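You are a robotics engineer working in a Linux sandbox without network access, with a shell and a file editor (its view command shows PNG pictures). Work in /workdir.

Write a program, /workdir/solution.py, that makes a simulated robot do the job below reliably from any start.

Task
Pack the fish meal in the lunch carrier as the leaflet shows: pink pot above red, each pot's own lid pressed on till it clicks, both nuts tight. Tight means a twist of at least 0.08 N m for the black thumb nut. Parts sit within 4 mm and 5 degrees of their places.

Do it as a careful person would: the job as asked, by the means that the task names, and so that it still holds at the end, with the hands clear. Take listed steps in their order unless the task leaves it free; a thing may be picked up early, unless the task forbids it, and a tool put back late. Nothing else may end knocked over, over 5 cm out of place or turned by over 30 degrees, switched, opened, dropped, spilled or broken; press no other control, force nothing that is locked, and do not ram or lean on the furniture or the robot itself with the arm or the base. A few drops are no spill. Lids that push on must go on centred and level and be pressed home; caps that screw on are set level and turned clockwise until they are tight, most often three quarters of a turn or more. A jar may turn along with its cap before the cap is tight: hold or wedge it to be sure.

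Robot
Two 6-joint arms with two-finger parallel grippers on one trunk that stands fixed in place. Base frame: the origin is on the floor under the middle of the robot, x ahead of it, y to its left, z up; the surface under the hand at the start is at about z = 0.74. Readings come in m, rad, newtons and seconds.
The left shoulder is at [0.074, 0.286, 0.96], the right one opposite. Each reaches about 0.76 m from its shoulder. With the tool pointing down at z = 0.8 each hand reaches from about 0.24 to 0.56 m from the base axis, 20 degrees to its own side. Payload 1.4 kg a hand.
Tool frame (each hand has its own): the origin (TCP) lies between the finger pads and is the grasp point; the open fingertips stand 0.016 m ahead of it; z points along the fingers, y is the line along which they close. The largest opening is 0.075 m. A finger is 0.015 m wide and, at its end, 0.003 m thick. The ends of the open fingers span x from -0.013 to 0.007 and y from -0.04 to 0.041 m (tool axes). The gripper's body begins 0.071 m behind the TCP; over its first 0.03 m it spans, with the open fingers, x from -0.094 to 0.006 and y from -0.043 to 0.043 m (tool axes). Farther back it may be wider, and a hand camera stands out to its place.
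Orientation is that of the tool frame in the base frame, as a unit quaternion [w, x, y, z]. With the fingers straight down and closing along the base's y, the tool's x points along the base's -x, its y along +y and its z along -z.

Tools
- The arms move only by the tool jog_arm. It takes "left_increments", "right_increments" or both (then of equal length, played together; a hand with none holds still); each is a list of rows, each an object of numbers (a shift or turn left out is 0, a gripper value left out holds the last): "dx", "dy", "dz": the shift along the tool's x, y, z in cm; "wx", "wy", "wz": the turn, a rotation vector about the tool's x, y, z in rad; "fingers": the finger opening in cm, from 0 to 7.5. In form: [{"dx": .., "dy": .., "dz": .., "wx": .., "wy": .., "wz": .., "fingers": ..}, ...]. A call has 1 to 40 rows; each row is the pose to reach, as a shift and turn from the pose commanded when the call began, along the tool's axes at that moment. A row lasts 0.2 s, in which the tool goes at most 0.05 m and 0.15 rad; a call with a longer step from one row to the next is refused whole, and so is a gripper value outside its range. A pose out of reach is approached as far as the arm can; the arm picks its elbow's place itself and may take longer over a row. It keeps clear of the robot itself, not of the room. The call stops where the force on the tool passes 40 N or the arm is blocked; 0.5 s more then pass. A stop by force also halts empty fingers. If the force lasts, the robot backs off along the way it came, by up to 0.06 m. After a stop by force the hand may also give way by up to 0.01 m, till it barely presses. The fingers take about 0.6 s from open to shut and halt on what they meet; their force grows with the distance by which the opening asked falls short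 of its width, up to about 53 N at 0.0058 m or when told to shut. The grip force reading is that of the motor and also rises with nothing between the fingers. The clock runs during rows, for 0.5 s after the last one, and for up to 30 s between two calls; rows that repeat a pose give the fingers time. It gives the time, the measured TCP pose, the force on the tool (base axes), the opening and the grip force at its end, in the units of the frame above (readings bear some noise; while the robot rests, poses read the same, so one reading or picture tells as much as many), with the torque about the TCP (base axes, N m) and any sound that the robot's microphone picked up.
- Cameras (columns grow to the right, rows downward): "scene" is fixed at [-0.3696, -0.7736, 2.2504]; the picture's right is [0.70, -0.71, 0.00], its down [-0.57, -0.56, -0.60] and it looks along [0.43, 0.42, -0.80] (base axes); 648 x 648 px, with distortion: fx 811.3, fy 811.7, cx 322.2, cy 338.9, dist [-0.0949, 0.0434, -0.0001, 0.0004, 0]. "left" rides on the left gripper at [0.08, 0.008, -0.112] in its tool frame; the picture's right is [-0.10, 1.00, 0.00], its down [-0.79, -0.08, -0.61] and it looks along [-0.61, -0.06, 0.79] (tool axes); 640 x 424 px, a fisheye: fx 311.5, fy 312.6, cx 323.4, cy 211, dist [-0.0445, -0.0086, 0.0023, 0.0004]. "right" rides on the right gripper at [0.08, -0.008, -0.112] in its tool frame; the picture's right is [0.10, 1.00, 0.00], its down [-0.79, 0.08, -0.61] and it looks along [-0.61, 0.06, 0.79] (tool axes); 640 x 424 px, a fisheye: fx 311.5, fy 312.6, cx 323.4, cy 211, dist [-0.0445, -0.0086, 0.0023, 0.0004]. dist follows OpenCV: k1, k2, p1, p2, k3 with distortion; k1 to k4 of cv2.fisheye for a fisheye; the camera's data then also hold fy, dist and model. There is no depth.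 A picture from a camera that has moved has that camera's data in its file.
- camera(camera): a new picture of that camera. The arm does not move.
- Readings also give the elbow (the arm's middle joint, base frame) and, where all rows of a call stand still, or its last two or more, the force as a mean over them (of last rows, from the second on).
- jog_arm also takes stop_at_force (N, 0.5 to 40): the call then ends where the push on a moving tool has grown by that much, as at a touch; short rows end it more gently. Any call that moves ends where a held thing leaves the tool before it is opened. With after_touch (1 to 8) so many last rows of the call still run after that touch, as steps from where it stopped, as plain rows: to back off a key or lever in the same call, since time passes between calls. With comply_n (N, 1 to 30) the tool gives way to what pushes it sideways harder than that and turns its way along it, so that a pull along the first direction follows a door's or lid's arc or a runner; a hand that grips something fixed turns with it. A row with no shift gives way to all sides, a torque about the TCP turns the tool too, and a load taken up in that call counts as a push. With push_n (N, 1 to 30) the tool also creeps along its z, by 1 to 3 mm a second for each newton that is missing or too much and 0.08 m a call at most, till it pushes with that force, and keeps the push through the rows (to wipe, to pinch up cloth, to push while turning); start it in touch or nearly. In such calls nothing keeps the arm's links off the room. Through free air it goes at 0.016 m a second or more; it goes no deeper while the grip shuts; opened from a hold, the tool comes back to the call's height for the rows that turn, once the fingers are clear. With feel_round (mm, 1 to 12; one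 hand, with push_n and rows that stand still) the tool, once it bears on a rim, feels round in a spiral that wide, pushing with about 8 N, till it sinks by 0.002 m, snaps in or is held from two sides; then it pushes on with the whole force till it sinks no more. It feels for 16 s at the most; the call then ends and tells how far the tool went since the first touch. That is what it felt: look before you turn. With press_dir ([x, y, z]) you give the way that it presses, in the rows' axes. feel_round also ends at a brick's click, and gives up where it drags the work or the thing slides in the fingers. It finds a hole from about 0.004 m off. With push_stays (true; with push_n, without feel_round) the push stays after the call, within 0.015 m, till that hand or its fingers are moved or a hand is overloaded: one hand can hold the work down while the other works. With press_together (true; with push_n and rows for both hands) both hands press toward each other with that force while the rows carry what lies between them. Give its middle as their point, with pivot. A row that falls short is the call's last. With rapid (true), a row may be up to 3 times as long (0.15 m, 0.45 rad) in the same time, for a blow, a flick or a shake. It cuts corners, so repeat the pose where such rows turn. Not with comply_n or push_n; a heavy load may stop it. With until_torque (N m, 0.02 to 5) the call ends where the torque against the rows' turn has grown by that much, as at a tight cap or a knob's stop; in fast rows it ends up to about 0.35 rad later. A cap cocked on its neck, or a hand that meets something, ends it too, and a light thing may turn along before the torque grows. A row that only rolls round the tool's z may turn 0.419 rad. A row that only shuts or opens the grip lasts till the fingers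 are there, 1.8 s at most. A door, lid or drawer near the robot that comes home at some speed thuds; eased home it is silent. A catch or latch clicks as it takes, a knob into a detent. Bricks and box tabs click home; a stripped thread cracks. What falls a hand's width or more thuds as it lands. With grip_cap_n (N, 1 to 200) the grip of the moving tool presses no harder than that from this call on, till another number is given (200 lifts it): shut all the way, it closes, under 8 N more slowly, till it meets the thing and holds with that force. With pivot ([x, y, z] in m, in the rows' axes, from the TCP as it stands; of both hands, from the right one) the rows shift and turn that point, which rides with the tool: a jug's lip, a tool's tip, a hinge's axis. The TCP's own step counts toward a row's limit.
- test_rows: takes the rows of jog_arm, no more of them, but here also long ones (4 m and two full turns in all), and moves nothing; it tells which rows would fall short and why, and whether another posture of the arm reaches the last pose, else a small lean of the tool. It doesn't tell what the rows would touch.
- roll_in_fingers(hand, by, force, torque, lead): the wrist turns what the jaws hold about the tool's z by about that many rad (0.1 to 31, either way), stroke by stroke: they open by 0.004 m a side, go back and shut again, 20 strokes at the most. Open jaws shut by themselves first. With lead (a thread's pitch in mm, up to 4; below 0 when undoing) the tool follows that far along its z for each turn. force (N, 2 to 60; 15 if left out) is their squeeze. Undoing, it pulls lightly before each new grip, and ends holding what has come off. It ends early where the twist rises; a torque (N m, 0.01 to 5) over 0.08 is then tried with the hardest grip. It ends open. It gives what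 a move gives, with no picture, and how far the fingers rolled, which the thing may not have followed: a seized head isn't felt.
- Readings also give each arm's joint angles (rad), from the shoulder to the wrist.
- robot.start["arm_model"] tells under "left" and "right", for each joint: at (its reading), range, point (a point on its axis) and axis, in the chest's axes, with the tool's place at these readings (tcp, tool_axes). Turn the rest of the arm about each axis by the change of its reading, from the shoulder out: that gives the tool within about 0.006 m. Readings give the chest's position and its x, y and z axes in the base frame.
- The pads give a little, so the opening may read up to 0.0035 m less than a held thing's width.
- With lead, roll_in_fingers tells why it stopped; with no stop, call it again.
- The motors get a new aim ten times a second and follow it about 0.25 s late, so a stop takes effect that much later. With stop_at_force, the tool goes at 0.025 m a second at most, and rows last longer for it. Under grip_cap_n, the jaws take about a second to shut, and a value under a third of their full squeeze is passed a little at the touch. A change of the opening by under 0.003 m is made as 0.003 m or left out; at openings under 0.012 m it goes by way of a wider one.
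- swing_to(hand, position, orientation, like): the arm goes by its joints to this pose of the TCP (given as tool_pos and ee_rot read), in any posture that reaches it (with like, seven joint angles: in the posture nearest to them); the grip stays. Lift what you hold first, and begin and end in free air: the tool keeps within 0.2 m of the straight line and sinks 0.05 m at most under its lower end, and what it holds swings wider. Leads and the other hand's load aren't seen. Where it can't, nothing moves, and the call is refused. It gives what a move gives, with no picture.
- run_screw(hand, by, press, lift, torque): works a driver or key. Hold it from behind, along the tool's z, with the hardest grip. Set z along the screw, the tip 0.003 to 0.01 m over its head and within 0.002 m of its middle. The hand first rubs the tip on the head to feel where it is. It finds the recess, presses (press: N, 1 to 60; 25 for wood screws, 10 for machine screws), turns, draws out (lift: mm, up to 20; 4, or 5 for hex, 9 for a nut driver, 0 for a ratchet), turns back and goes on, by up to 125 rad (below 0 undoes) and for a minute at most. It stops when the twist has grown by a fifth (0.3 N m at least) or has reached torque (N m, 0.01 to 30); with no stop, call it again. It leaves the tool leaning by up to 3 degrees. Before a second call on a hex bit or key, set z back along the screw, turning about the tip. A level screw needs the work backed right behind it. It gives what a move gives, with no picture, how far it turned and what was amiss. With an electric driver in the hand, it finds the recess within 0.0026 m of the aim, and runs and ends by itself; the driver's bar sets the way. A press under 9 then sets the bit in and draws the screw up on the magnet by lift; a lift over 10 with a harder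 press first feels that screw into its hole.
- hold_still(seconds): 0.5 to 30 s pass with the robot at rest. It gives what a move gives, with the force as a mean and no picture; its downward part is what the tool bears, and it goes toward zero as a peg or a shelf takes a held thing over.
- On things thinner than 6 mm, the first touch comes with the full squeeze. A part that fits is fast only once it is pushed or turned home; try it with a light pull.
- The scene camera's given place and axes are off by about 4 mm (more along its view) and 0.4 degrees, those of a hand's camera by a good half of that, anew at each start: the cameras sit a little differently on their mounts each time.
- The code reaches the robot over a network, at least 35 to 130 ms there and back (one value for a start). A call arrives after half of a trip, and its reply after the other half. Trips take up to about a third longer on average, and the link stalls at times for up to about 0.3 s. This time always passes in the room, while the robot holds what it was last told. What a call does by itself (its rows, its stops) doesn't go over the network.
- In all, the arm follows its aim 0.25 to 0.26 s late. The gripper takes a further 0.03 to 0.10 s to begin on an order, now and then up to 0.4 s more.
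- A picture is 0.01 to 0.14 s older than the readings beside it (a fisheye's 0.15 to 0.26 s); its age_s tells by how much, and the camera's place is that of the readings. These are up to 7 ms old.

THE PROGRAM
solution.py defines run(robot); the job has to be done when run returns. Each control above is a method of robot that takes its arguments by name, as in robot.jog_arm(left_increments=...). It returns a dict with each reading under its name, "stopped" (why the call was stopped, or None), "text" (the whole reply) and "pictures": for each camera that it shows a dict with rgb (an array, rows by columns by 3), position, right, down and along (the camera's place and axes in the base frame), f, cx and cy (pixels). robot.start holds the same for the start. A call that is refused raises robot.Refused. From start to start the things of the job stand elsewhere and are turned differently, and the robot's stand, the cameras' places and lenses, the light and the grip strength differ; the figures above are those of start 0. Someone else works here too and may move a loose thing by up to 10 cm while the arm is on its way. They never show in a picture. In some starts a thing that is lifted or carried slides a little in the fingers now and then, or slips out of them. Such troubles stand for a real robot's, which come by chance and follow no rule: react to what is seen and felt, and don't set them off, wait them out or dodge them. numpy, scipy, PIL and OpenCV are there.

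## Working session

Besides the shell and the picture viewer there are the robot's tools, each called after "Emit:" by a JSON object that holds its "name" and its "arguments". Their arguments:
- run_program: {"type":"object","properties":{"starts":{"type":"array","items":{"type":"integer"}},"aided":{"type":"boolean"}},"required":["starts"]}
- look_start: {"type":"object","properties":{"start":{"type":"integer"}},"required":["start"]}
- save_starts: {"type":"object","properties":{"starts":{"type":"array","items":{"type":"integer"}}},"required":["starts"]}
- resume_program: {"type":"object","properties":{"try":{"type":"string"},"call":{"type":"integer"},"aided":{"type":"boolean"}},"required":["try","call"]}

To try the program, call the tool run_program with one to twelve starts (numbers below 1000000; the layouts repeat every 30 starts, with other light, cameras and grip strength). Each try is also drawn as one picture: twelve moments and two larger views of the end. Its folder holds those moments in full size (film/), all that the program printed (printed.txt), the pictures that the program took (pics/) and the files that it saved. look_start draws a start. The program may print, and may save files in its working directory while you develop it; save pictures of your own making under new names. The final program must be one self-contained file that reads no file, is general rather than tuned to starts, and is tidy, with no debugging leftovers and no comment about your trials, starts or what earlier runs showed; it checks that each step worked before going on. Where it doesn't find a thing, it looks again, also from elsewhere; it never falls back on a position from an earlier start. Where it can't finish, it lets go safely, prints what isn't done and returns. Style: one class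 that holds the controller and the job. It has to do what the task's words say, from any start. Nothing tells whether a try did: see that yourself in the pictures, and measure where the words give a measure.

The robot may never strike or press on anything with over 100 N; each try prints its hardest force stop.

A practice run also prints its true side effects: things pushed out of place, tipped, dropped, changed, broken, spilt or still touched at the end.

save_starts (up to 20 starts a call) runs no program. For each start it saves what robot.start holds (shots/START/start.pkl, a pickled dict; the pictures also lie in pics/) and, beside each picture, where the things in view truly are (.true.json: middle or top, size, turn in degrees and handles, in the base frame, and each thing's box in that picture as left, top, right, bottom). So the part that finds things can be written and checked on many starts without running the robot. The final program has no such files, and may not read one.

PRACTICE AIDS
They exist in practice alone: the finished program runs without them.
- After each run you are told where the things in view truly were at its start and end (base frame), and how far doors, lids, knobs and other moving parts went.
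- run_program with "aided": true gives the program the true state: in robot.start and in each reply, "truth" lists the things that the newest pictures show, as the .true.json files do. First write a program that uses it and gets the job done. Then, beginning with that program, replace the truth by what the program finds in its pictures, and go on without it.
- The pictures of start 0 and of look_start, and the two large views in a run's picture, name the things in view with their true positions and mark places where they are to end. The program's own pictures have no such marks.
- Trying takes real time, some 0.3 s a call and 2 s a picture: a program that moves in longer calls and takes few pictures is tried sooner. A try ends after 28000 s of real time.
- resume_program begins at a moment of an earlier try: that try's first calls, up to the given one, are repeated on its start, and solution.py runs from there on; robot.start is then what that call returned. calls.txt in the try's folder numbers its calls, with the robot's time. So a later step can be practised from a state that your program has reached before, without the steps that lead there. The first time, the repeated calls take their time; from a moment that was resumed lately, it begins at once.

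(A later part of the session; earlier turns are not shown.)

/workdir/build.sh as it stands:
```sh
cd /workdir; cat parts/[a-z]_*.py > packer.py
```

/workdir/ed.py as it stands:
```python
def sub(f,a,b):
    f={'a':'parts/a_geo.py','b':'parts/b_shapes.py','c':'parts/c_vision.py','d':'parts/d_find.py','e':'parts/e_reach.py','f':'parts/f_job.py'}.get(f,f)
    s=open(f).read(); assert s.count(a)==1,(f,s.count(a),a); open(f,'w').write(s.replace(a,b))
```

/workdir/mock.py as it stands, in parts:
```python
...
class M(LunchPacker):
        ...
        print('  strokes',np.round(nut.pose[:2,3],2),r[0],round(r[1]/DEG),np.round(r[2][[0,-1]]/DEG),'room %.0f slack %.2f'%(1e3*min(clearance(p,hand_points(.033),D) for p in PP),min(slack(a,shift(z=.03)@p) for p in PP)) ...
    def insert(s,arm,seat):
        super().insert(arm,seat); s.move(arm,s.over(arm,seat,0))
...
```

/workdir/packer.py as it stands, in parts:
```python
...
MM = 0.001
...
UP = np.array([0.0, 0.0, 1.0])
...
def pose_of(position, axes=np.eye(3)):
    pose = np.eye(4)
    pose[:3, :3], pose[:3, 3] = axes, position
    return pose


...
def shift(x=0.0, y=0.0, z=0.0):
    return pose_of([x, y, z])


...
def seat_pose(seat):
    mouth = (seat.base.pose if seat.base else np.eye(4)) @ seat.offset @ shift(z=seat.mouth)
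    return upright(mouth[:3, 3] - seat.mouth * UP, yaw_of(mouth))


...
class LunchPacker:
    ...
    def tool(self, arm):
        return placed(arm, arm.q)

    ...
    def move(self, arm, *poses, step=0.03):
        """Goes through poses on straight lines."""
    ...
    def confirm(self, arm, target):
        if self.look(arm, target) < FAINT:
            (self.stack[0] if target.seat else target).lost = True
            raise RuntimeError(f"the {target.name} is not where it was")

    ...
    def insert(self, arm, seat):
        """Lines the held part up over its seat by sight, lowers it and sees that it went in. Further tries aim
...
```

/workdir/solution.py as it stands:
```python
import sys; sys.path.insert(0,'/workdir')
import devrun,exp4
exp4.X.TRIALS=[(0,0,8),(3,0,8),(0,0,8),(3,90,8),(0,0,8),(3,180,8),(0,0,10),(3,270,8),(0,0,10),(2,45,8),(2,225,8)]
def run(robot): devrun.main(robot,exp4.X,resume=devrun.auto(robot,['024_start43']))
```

```bash
cd /workdir; cat > /tmp/e.py <<'E'
import sys; sys.path.insert(0,'/workdir')
from ed import sub
sub('f','''        aside, before = arm.aim[:3, 1], arm.held.pose - seat_pose(seat)
        self.move(arm, pose_of(0.008 * aside + 0.002 * UP) @ self.tool(arm))
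        self.confirm(arm, seat.base)
        return (arm.held.pose - seat_pose(seat) - before)[:3, 3] @ aside < 2.5 * MM
''','''        rest, before = self.tool(arm), arm.held.pose - seat_pose(seat)
        lifted, aside = shift(z=0.004) @ rest, rest[:3, 1]
        self.move(arm, lifted, lifted, pose_of(0.009 * aside) @ lifted)
        self.confirm(arm, seat.base)
        self.move(arm, lifted, shift(z=-0.002) @ rest)
        return (arm.held.pose - seat_pose(seat) - before)[:3, 3] @ aside < 1.8 * MM
''')
E
python3 /tmp/e.py; sh build.sh; python3 t60.py; grep -n "def insert" -A3 mock.py; sed -i 's/^    def insert(s,arm,seat):$/    def on_rod(s,arm,seat):\n        LunchPacker.on_rod(s,arm,seat); return True\n    def insert(s,arm,seat):/' mock.py; python3 mock.py 0 23 | tail -5; cp packer.py solution.py; mkdir -p tmp/parts_030; cp parts/*.py tmp/parts_030/
```

```text
unused ['__init__']
unread fields {None, 'identity'}
long [] longest funcs [(28, 'pick'), (28, 'press_lid'), (29, 'plan'), (33, 'search'), (37, 'curves_of'), (45, 'tighten_nut')]
57:    def insert(s,arm,seat):
58-        super().insert(arm,seat); s.move(arm,s.over(arm,seat,0))
59-    def let_go(s,arm):
60-        if arm.held.kind=='frame' or not s.inserting: s.move(arm,shift(z=.008)@arm.aim)
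   travel right None room 20 at 0/10 slack 0.04 other 0.29 [ 0.32 -0.32  0.98]
  strokes [ 0.39 -0.05] left 24 [-17. -77.] room 7 slack 0.43
  strokes [0.29 0.05] left 18 [ -2. -92.] room 9 slack 0.46
The lunch carrier is packed.
  calls 1394 sim 1837 looks 206 cpu 17
```

Emit:
{"name": "run_program", "arguments": {"starts": [70,71,72,73,74,75,76,77,78,83]}}

```text
start 70: the program ran to its end; ended at 2121 s after 1720 calls; force stops 0; side effects: none; picture: runs/030_start70/film.png
truly, at the start (base frame, m): carrier frame middle [0.528, 0.072, 0.833], turned -64.0 degrees; rice tier middle [0.566, 0.482, 0.769], turned -50.0 degrees; cup tier middle [0.554, 0.341, 0.769], turned -50.0 degrees; cup tier middle [0.407, 0.496, 0.769], turned -50.0 degrees; red dip pot middle [0.607, -0.253, 0.76], turned -90.0 degrees; yellow dip pot middle [0.627, -0.103, 0.76], turned 18.0 degrees; pink dip pot middle [0.562, -0.319, 0.76], turned -90.0 degrees; green dip pot middle [0.562, -0.186, 0.76], turned -90.0 degrees; round carrier cover middle [0.395, 0.354, 0.754], turned -95.0 degrees; carrier handle middle [0.356, -0.219, 0.765], turned -87.0 degrees; red dip lid middle [0.433, -0.205, 0.749], turned 159.0 degrees; yellow dip lid middle [0.467, -0.319, 0.749], turned -90.0 degrees; pink dip lid middle [0.512, -0.12, 0.749], turned -90.0 degrees; green dip lid middle [0.512, -0.253, 0.749], turned -90.0 degrees; black thumb nut middle [0.626, -0.192, 0.751], turned 1.0 degrees; black thumb nut middle [0.346, -0.349, 0.751], turned -68.0 degrees
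truly, at the end (base frame, m): carrier frame middle [0.336, 0.023, 0.833], turned -51.0 degrees; rice tier middle [0.337, 0.024, 0.773], turned -51.0 degrees; cup tier middle [0.337, 0.023, 0.865], turned -51.0 degrees; cup tier middle [0.336, 0.024, 0.819], turned -50.0 degrees; round carrier cover middle [0.337, 0.022, 0.896], turned -155.0 degrees; carrier handle middle [0.336, 0.022, 0.928], turned -51.0 degrees; black thumb nut middle [0.382, -0.033, 0.919], turned 80.0 degrees; black thumb nut middle [0.291, 0.079, 0.919], turned 12.0 degrees; left lunch tray middle [0.48, 0.418, 0.745], turned -95.0 degrees; right lunch tray middle [0.492, -0.22, 0.745], turned -90.0 degrees
Trying again: the cup tier is not where it was
Trying again: stopped in row 6 (right hand): the held thing left the tool; the commanded pose is now the measured one
The lunch carrier is packed.

start 71: the program ran to its end; ended at 1181 s after 904 calls; force stops 0; side effects: none; picture: runs/030_start71/film.png
truly, at the start (base frame, m): carrier frame middle [0.518, -0.113, 0.833], turned -81.0 degrees; rice tier middle [0.508, 0.237, 0.769], turned -48.0 degrees; cup tier middle [0.501, 0.095, 0.769], turned -48.0 degrees; cup tier middle [0.348, 0.245, 0.769], turned -48.0 degrees; red dip pot middle [0.541, -0.415, 0.76], turned -89.0 degrees; yellow dip pot middle [0.663, -0.423, 0.756], turned 103.0 degrees; pink dip pot middle [0.497, -0.482, 0.76], turned -89.0 degrees; green dip pot middle [0.494, -0.349, 0.76], turned -89.0 degrees; round carrier cover middle [0.341, 0.103, 0.754], turned -93.0 degrees; carrier handle middle [0.309, -0.347, 0.765], turned -89.0 degrees; red dip lid middle [0.399, -0.352, 0.749], turned -89.0 degrees; yellow dip lid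 middle [0.37, -0.47, 0.749], turned 102.0 degrees; pink dip lid middle [0.442, -0.284, 0.749], turned -89.0 degrees; green dip lid middle [0.446, -0.417, 0.749], turned -89.0 degrees; black thumb nut middle [0.274, -0.482, 0.751], turned -165.0 degrees; black thumb nut middle [0.552, -0.465, 0.751], turned 89.0 degrees
truly, at the end (base frame, m): carrier frame middle [0.328, -0.069, 0.833], turned -49.0 degrees; rice tier middle [0.328, -0.069, 0.773], turned -48.0 degrees; cup tier middle [0.501, 0.095, 0.769], turned -48.0 degrees; cup tier middle [0.328, -0.07, 0.819], turned -49.0 degrees; red dip pot middle [0.306, -0.088, 0.814], turned 70.0 degrees; yellow dip pot middle [0.462, -0.186, 0.756], turned 137.0 degrees; pink dip pot middle [0.497, -0.482, 0.76], turned -89.0 degrees; green dip pot middle [0.494, -0.349, 0.76], turned -89.0 degrees; round carrier cover middle [0.341, 0.103, 0.754], turned -93.0 degrees; carrier handle middle [0.309, -0.347, 0.765], turned -89.0 degrees; red dip lid middle [0.306, -0.088, 0.828], turned -37.0 degrees; yellow dip lid middle [0.448, -0.219, 0.764], turned -120.0 degrees; pink dip lid middle [0.442, -0.284, 0.749], turned -89.0 degrees; green dip lid middle [0.446, -0.417, 0.749], turned -89.0 degrees; black thumb nut middle [0.274, -0.482, 0.751], turned -165.0 degrees; black thumb nut middle [0.552, -0.464, 0.751], turned 89.0 degrees
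Trying again: stopped in row 4 (right hand): the held thing left the tool; the commanded pose is now the measured one
Trying again: the yellow lid is not where it was
Trying again: the yellow lid is not where it was
Trying again: the yellow lid is not where it was
Trying again: the yellow lid is not where it was
Trying again: the yellow lid is not where it was
Trying again: the yellow lid is not where it was
Stopped: a step keeps going wrong
Not done: cup tier, cover, handle, green pot, pink pot, yellow lid, green lid, pink lid, black nut, black nut

start 72: the program ran to its end; ended at 2790 s after 2475 calls; force stops 0; side effects: none; picture: runs/030_start72/film.png
truly, at the start (base frame, m): carrier frame middle [0.463, -0.008, 0.833], turned 177.0 degrees; rice tier middle [0.472, 0.404, 0.769], turned -49.0 degrees; cup tier middle [0.462, 0.263, 0.769], turned -49.0 degrees; cup tier middle [0.313, 0.416, 0.769], turned -49.0 degrees; red dip pot middle [0.507, -0.303, 0.76], turned -90.0 degrees; yellow dip pot middle [0.606, -0.275, 0.756], turned -162.0 degrees; pink dip pot middle [0.462, -0.37, 0.76], turned -90.0 degrees; green dip pot middle [0.462, -0.237, 0.76], turned -90.0 degrees; round carrier cover middle [0.303, 0.274, 0.754], turned -94.0 degrees; carrier handle middle [0.277, -0.23, 0.765], turned -90.0 degrees; red dip lid middle [0.367, -0.237, 0.749], turned -90.0 degrees; yellow dip lid middle [0.367, -0.37, 0.749], turned -90.0 degrees; pink dip lid middle [0.412, -0.17, 0.749], turned -90.0 degrees; green dip lid middle [0.412, -0.303, 0.749], turned -90.0 degrees; black thumb nut middle [0.196, -0.247, 0.747], turned -157.0 degrees; black thumb nut middle [0.257, -0.37, 0.751], turned -90.0 degrees
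truly, at the end (base frame, m): carrier frame middle [0.364, 0.0, 0.833], turned 111.0 degrees; rice tier middle [0.365, 0.0, 0.773], turned -68.0 degrees; cup tier middle [0.366, 0.0, 0.865], turned -68.0 degrees; cup tier middle [0.366, 0.0, 0.819], turned -68.0 degrees; round carrier cover middle [0.367, 0.001, 0.896], turned -103.0 degrees; carrier handle middle [0.365, 0.0, 0.928], turned -69.0 degrees; black thumb nut middle [0.391, -0.067, 0.919], turned -137.0 degrees; black thumb nut middle [0.338, 0.067, 0.919], turned 14.0 degrees; left lunch tray middle [0.387, 0.339, 0.745], turned -94.0 degrees; right lunch tray middle [0.392, -0.27, 0.745], turned -90.0 degrees
Trying again: stopped in row 4 (left hand): the held thing left the tool; the commanded pose is now the measured one
Trying again: the handle does not sit in its place
Trying again: the black nut does not go in
The lunch carrier is packed.

start 73: the program ran to its end; ended at 2067 s after 1791 calls; force stops 0; side effects: none; picture: runs/030_start73/film.png
truly, at the start (base frame, m): carrier frame middle [0.455, 0.046, 0.833], turned 84.0 degrees; rice tier middle [0.464, 0.453, 0.769], turned -45.0 degrees; cup tier middle [0.464, 0.311, 0.769], turned -45.0 degrees; cup tier middle [0.304, 0.453, 0.769], turned -45.0 degrees; red dip pot middle [0.507, -0.253, 0.76], turned -90.0 degrees; yellow dip pot middle [0.598, -0.191, 0.756], turned -3.0 degrees; pink dip pot middle [0.465, -0.336, 0.76], turned -61.0 degrees; green dip pot middle [0.462, -0.186, 0.76], turned -90.0 degrees; round carrier cover middle [0.304, 0.311, 0.754], turned -90.0 degrees; carrier handle middle [0.277, -0.18, 0.765], turned -90.0 degrees; red dip lid middle [0.337, -0.234, 0.749],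 turned -80.0 degrees; yellow dip lid middle [0.367, -0.319, 0.749], turned -90.0 degrees; pink dip lid middle [0.412, -0.12, 0.749], turned -90.0 degrees; green dip lid middle [0.412, -0.253, 0.749], turned -90.0 degrees; black thumb nut middle [0.309, -0.32, 0.751], turned -90.0 degrees; black thumb nut middle [0.243, -0.351, 0.752], turned 133.0 degrees
truly, at the end (base frame, m): carrier frame middle [0.348, 0.016, 0.833], turned 135.0 degrees; rice tier middle [0.349, 0.016, 0.773], turned -45.0 degrees; cup tier middle [0.349, 0.017, 0.865], turned -45.0 degrees; cup tier middle [0.348, 0.017, 0.819], turned -44.0 degrees; round carrier cover middle [0.348, 0.018, 0.896], turned -165.0 degrees; carrier handle middle [0.349, 0.017, 0.928], turned -45.0 degrees; black thumb nut middle [0.297, 0.067, 0.919], turned 67.0 degrees; black thumb nut middle [0.399, -0.035, 0.919], turned 167.0 degrees; left lunch tray middle [0.384, 0.382, 0.745], turned -90.0 degrees; right lunch tray middle [0.395, -0.22, 0.745], turned -89.0 degrees; lunch carrier leaflet middle [0.67, 0.08, 0.873], turned -90.0 degrees
Trying again: the black nut is not in the fingers as it should be
Trying again: the arm fell short of a pose
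The lunch carrier is packed.

start 74: the program ran to its end; ended at 3477 s after 3601 calls; force stops 0; side effects: none; picture: runs/030_start74/film.png
truly, at the start (base frame, m): carrier frame middle [0.411, -0.109, 0.833], turned -177.0 degrees; rice tier middle [0.472, 0.322, 0.769], turned -49.0 degrees; cup tier middle [0.462, 0.18, 0.769], turned -49.0 degrees; cup tier middle [0.313, 0.333, 0.769], turned -49.0 degrees; red dip pot middle [0.528, -0.466, 0.76], turned 14.0 degrees; yellow dip pot middle [0.615, -0.334, 0.756], turned 44.0 degrees; pink dip pot middle [0.462, -0.469, 0.76], turned -90.0 degrees; green dip pot middle [0.503, -0.35, 0.76], turned 8.0 degrees; round carrier cover middle [0.302, 0.192, 0.754], turned -94.0 degrees; carrier handle middle [0.277, -0.33, 0.765], turned -90.0 degrees; red dip lid middle [0.367, -0.336, 0.749], turned -90.0 degrees; yellow dip lid middle [0.367, -0.469, 0.749], turned -90.0 degrees; pink dip lid middle [0.412, -0.27, 0.749], turned -90.0 degrees; green dip lid middle [0.412, -0.403, 0.749], turned -90.0 degrees; black thumb nut middle [0.309, -0.47, 0.751], turned -90.0 degrees; black thumb nut middle [0.262, -0.501, 0.752], turned -9.0 degrees
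truly, at the end (base frame, m): carrier frame middle [0.342, 0.002, 0.833], turned 132.0 degrees; rice tier middle [0.343, 0.002, 0.773], turned -48.0 degrees; cup tier middle [0.342, 0.003, 0.865], turned -48.0 degrees; cup tier middle [0.342, 0.003, 0.819], turned -48.0 degrees; round carrier cover middle [0.343, 0.002, 0.896], turned -112.0 degrees; carrier handle middle [0.344, 0.001, 0.929], turned -49.0 degrees; black thumb nut middle [0.309, -0.464, 0.751], turned -94.0 degrees; black thumb nut middle [0.39, -0.052, 0.919], turned 167.0 degrees; left lunch tray middle [0.387, 0.257, 0.745], turned -94.0 degrees; right lunch tray middle [0.392, -0.37, 0.745], turned -90.0 degrees
Trying again: the yellow pot is not where it was
Trying again: the black nut does not go in
Trying again: the black nut does not go in
Trying again: the black nut does not go in
Trying again: the black nut does not go in
Trying again: the black nut does not go in
Trying again: the black nut does not go in
Trying again: the black nut does not go in
Stopped: a step keeps going wrong
Not done: black nut

start 75: the program ran to its end; ended at 2851 s after 3229 calls; force stops 1, the hardest at 40 N; side effects: none; picture: runs/030_start75/film.png
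truly, at the start (base frame, m): carrier frame middle [0.501, 0.069, 0.833], turned -119.0 degrees; rice tier middle [0.509, 0.497, 0.769], turned -40.0 degrees; cup tier middle [0.521, 0.356, 0.769], turned -40.0 degrees; cup tier middle [0.349, 0.484, 0.769], turned -40.0 degrees; red dip pot middle [0.546, -0.26, 0.76], turned -91.0 degrees; yellow dip pot middle [0.74, -0.233, 0.756], turned -176.0 degrees; pink dip pot middle [0.501, -0.326, 0.76], turned -91.0 degrees; green dip pot middle [0.502, -0.193, 0.76], turned -90.0 degrees; round carrier cover middle [0.361, 0.342, 0.754], turned -85.0 degrees; carrier handle middle [0.281, -0.179, 0.765], turned -94.0 degrees; red dip lid middle [0.407, -0.192, 0.749], turned -91.0 degrees; yellow dip lid middle [0.406, -0.325, 0.749], turned -91.0 degrees; pink dip lid middle [0.453, -0.126, 0.749], turned -90.0 degrees; green dip lid middle [0.451, -0.259, 0.749], turned -91.0 degrees; black thumb nut middle [0.367, -0.253, 0.751], turned 156.0 degrees; black thumb nut middle [0.299, -0.354, 0.752], turned 12.0 degrees
truly, at the end (base frame, m): carrier frame middle [0.347, 0.018, 0.833], turned -47.0 degrees; rice tier middle [0.348, 0.019, 0.773], turned -47.0 degrees; cup tier middle [0.347, 0.019, 0.865], turned -47.0 degrees; cup tier middle [0.348, 0.018, 0.819], turned -47.0 degrees; round carrier cover middle [0.346, 0.019, 0.896], turned -143.0 degrees; carrier handle middle [0.345, 0.018, 0.928], turned -47.0 degrees; black thumb nut middle [0.366, -0.255, 0.751], turned 119.0 degrees; black thumb nut middle [0.297, 0.071, 0.925], turned -165.0 degrees; right lunch tray middle [0.432, -0.226, 0.745], turned -90.0 degrees; left lunch tray middle [0.435, 0.42, 0.745], turned -85.0 degrees
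Trying again: stopped in row 1 (right hand): the force on the tool passed its limit at 40 N (the readings are from after the stop); the commanded pose is now the measured one
Trying again: the black nut does not sit in its place
Trying again: the black nut does not go in
Trying again: the black nut does not go in
Trying again: the black nut does not go in
Trying again: the black nut does not go in
Trying again: the black nut does not go in
Stopped: a step keeps going wrong
Not done: black nut, black nut

start 76: the program ran to its end; ended at 2063 s after 1608 calls; force stops 0; side effects: none; picture: runs/030_start76/film.png
truly, at the start (base frame, m): carrier frame middle [0.416, 0.04, 0.833], turned 146.0 degrees; rice tier middle [0.455, 0.415, 0.769], turned -46.0 degrees; cup tier middle [0.453, 0.273, 0.769], turned -46.0 degrees; cup tier middle [0.295, 0.417, 0.769], turned -46.0 degrees; red dip pot middle [0.507, -0.303, 0.76], turned -90.0 degrees; yellow dip pot middle [0.658, -0.248, 0.756], turned -29.0 degrees; pink dip pot middle [0.462, -0.369, 0.76], turned -90.0 degrees; green dip pot middle [0.493, -0.221, 0.76], turned -19.0 degrees; round carrier cover middle [0.293, 0.275, 0.754], turned -91.0 degrees; carrier handle middle [0.277, -0.23, 0.765], turned -90.0 degrees; red dip lid middle [0.34, -0.281, 0.749], turned -76.0 degrees; yellow dip lid middle [0.375, -0.385, 0.749], turned 154.0 degrees; pink dip lid middle [0.412, -0.17, 0.749], turned -90.0 degrees; green dip lid middle [0.412, -0.303, 0.749], turned -90.0 degrees; black thumb nut middle [0.302, -0.393, 0.751], turned 138.0 degrees; black thumb nut middle [0.254, -0.393, 0.751], turned -178.0 degrees
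truly, at the end (base frame, m): carrier frame middle [0.348, -0.002, 0.833], turned 120.0 degrees; rice tier middle [0.348, -0.003, 0.773], turned -60.0 degrees; cup tier middle [0.348, -0.003, 0.865], turned -61.0 degrees; cup tier middle [0.349, -0.003, 0.819], turned -60.0 degrees; round carrier cover middle [0.349, -0.003, 0.896], turned -151.0 degrees; carrier handle middle [0.347, -0.001, 0.928], turned -60.0 degrees; black thumb nut middle [0.383, -0.065, 0.919], turned -45.0 degrees; black thumb nut middle [0.312, 0.06, 0.919], turned 7.0 degrees; left lunch tray middle [0.374, 0.345, 0.745], turned -91.0 degrees; right lunch tray middle [0.392, -0.27, 0.745], turned -90.0 degrees; lunch carrier leaflet middle [0.665, 0.095, 0.873], turned -92.0 degrees
Trying again: the cover is not where it was
The lunch carrier is packed.

start 77: the program ran to its end; ended at 2315 s after 1925 calls; force stops 0; side effects: none; picture: runs/030_start77/film.png
truly, at the start (base frame, m): carrier frame middle [0.522, 0.062, 0.833], turned -130.0 degrees; rice tier middle [0.572, 0.429, 0.769], turned -47.0 degrees; cup tier middle [0.566, 0.287, 0.769], turned -47.0 degrees; cup tier middle [0.412, 0.436, 0.769], turned -47.0 degrees; red dip pot middle [0.596, -0.245, 0.76], turned -90.0 degrees; yellow dip pot middle [0.595, -0.112, 0.76], turned -90.0 degrees; pink dip pot middle [0.607, -0.312, 0.76], turned -24.0 degrees; green dip pot middle [0.551, -0.179, 0.76], turned -90.0 degrees; round carrier cover middle [0.406, 0.294, 0.754], turned -92.0 degrees; carrier handle middle [0.393, -0.17, 0.765], turned -97.0 degrees; red dip lid middle [0.456, -0.18, 0.749], turned -90.0 degrees; yellow dip lid middle [0.457, -0.313, 0.749], turned -90.0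 degrees; pink dip lid middle [0.5, -0.113, 0.749], turned -90.0 degrees; green dip lid middle [0.501, -0.246, 0.749], turned -90.0 degrees; black thumb nut middle [0.634, -0.189, 0.751], turned 68.0 degrees; black thumb nut middle [0.327, -0.172, 0.751], turned -119.0 degrees
truly, at the end (base frame, m): carrier frame middle [0.337, 0.015, 0.833], turned -54.0 degrees; rice tier middle [0.338, 0.014, 0.773], turned -54.0 degrees; cup tier middle [0.338, 0.015, 0.865], turned -53.0 degrees; cup tier middle [0.338, 0.015, 0.819], turned -53.0 degrees; round carrier cover middle [0.339, 0.015, 0.896], turned -145.0 degrees; carrier handle middle [0.337, 0.015, 0.928], turned -53.0 degrees; black thumb nut middle [0.38, -0.043, 0.919], turned 157.0 degrees; black thumb nut middle [0.295, 0.073, 0.919], turned -21.0 degrees; left lunch tray middle [0.489, 0.362, 0.745], turned -92.0 degrees; right lunch tray middle [0.481, -0.213, 0.745], turned -89.0 degrees
Trying again: the cover is not where it was
Trying again: the handle does not sit in its place
The lunch carrier is packed.

start 78: the program ran to its end; ended at 2143 s after 1745 calls; force stops 0; side effects: none; picture: runs/030_start78/film.png
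truly, at the start (base frame, m): carrier frame middle [0.422, 0.122, 0.833], turned -120.0 degrees; rice tier middle [0.472, 0.498, 0.769], turned -52.0 degrees; cup tier middle [0.456, 0.357, 0.769], turned -52.0 degrees; cup tier middle [0.313, 0.516, 0.769], turned -52.0 degrees; red dip pot middle [0.529, -0.273, 0.76], turned -153.0 degrees; yellow dip pot middle [0.507, -0.057, 0.76], turned 159.0 degrees; pink dip pot middle [0.453, -0.283, 0.76], turned 8.0 degrees; green dip pot middle [0.502, -0.182, 0.76], turned 1.0 degrees; round carrier cover middle [0.297, 0.375, 0.754], turned -97.0 degrees; carrier handle middle [0.277, -0.13, 0.765], turned -90.0 degrees; red dip lid middle [0.333, -0.144, 0.749], turned -170.0 degrees; yellow dip lid middle [0.367, -0.27, 0.749], turned -90.0 degrees; pink dip lid middle [0.412, -0.07, 0.749], turned -90.0 degrees; green dip lid middle [0.412, -0.203, 0.749], turned -90.0 degrees; black thumb nut middle [0.324, -0.212, 0.751], turned -69.0 degrees; black thumb nut middle [0.255, -0.25, 0.751], turned -178.0 degrees
truly, at the end (base frame, m): carrier frame middle [0.333, 0.065, 0.833], turned -51.0 degrees; rice tier middle [0.334, 0.064, 0.773], turned -51.0 degrees; cup tier middle [0.333, 0.065, 0.865], turned -51.0 degrees; cup tier middle [0.334, 0.065, 0.819], turned 129.0 degrees; round carrier cover middle [0.333, 0.064, 0.896], turned -167.0 degrees; carrier handle middle [0.333, 0.063, 0.928], turned -51.0 degrees; black thumb nut middle [0.379, 0.009, 0.919], turned -10.0 degrees; black thumb nut middle [0.287, 0.12, 0.919], turned -64.0 degrees; left lunch tray middle [0.385, 0.437, 0.745], turned -97.0 degrees; right lunch tray middle [0.392, -0.17, 0.745], turned -90.0 degrees; lunch carrier leaflet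 middle [0.67, 0.13, 0.873], turned -90.0 degrees
Trying again: stopped in row 6 (left hand): the held thing left the tool; the commanded pose is now the measured one
The lunch carrier is packed.

start 83: the program ran to its end; ended at 2061 s after 1748 calls; force stops 0; side effects: none; picture: runs/030_start83/film.png
truly, at the start (base frame, m): carrier frame middle [0.482, -0.001, 0.833], turned -104.0 degrees; rice tier middle [0.512, 0.413, 0.769], turned -45.0 degrees; cup tier middle [0.512, 0.271, 0.769], turned -45.0 degrees; cup tier middle [0.352, 0.412, 0.769], turned -45.0 degrees; red dip pot middle [0.545, -0.311, 0.76], turned -92.0 degrees; yellow dip pot middle [0.667, -0.283, 0.756], turned -17.0 degrees; pink dip pot middle [0.497, -0.376, 0.76], turned -92.0 degrees; green dip pot middle [0.503, -0.243, 0.76], turned -92.0 degrees; round carrier cover middle [0.352, 0.27, 0.754], turned -90.0 degrees; carrier handle middle [0.318, -0.229, 0.765], turned -92.0 degrees; red dip lid middle [0.408, -0.239, 0.749], turned -92.0 degrees; yellow dip lid middle [0.403, -0.372, 0.749], turned -92.0 degrees; pink dip lid middle [0.456, -0.174, 0.749], turned -92.0 degrees; green dip lid middle [0.45, -0.307, 0.749], turned -92.0 degrees; black thumb nut middle [0.345, -0.37, 0.751], turned -92.0 degrees; black thumb nut middle [0.284, -0.351, 0.751], turned 137.0 degrees
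truly, at the end (base frame, m): carrier frame middle [0.35, 0.003, 0.833], turned -63.0 degrees; rice tier middle [0.35, 0.002, 0.773], turned -62.0 degrees; cup tier middle [0.35, 0.003, 0.865], turned -62.0 degrees; cup tier middle [0.35, 0.002, 0.819], turned -62.0 degrees; round carrier cover middle [0.349, 0.003, 0.896], turned -153.0 degrees; carrier handle middle [0.35, 0.002, 0.928], turned -62.0 degrees; black thumb nut middle [0.383, -0.061, 0.919], turned -139.0 degrees; black thumb nut middle [0.317, 0.067, 0.919], turned -137.0 degrees; left lunch tray middle [0.432, 0.342, 0.745], turned -90.0 degrees; right lunch tray middle [0.432, -0.273, 0.745], turned -92.0 degrees
The lunch carrier is packed.
```

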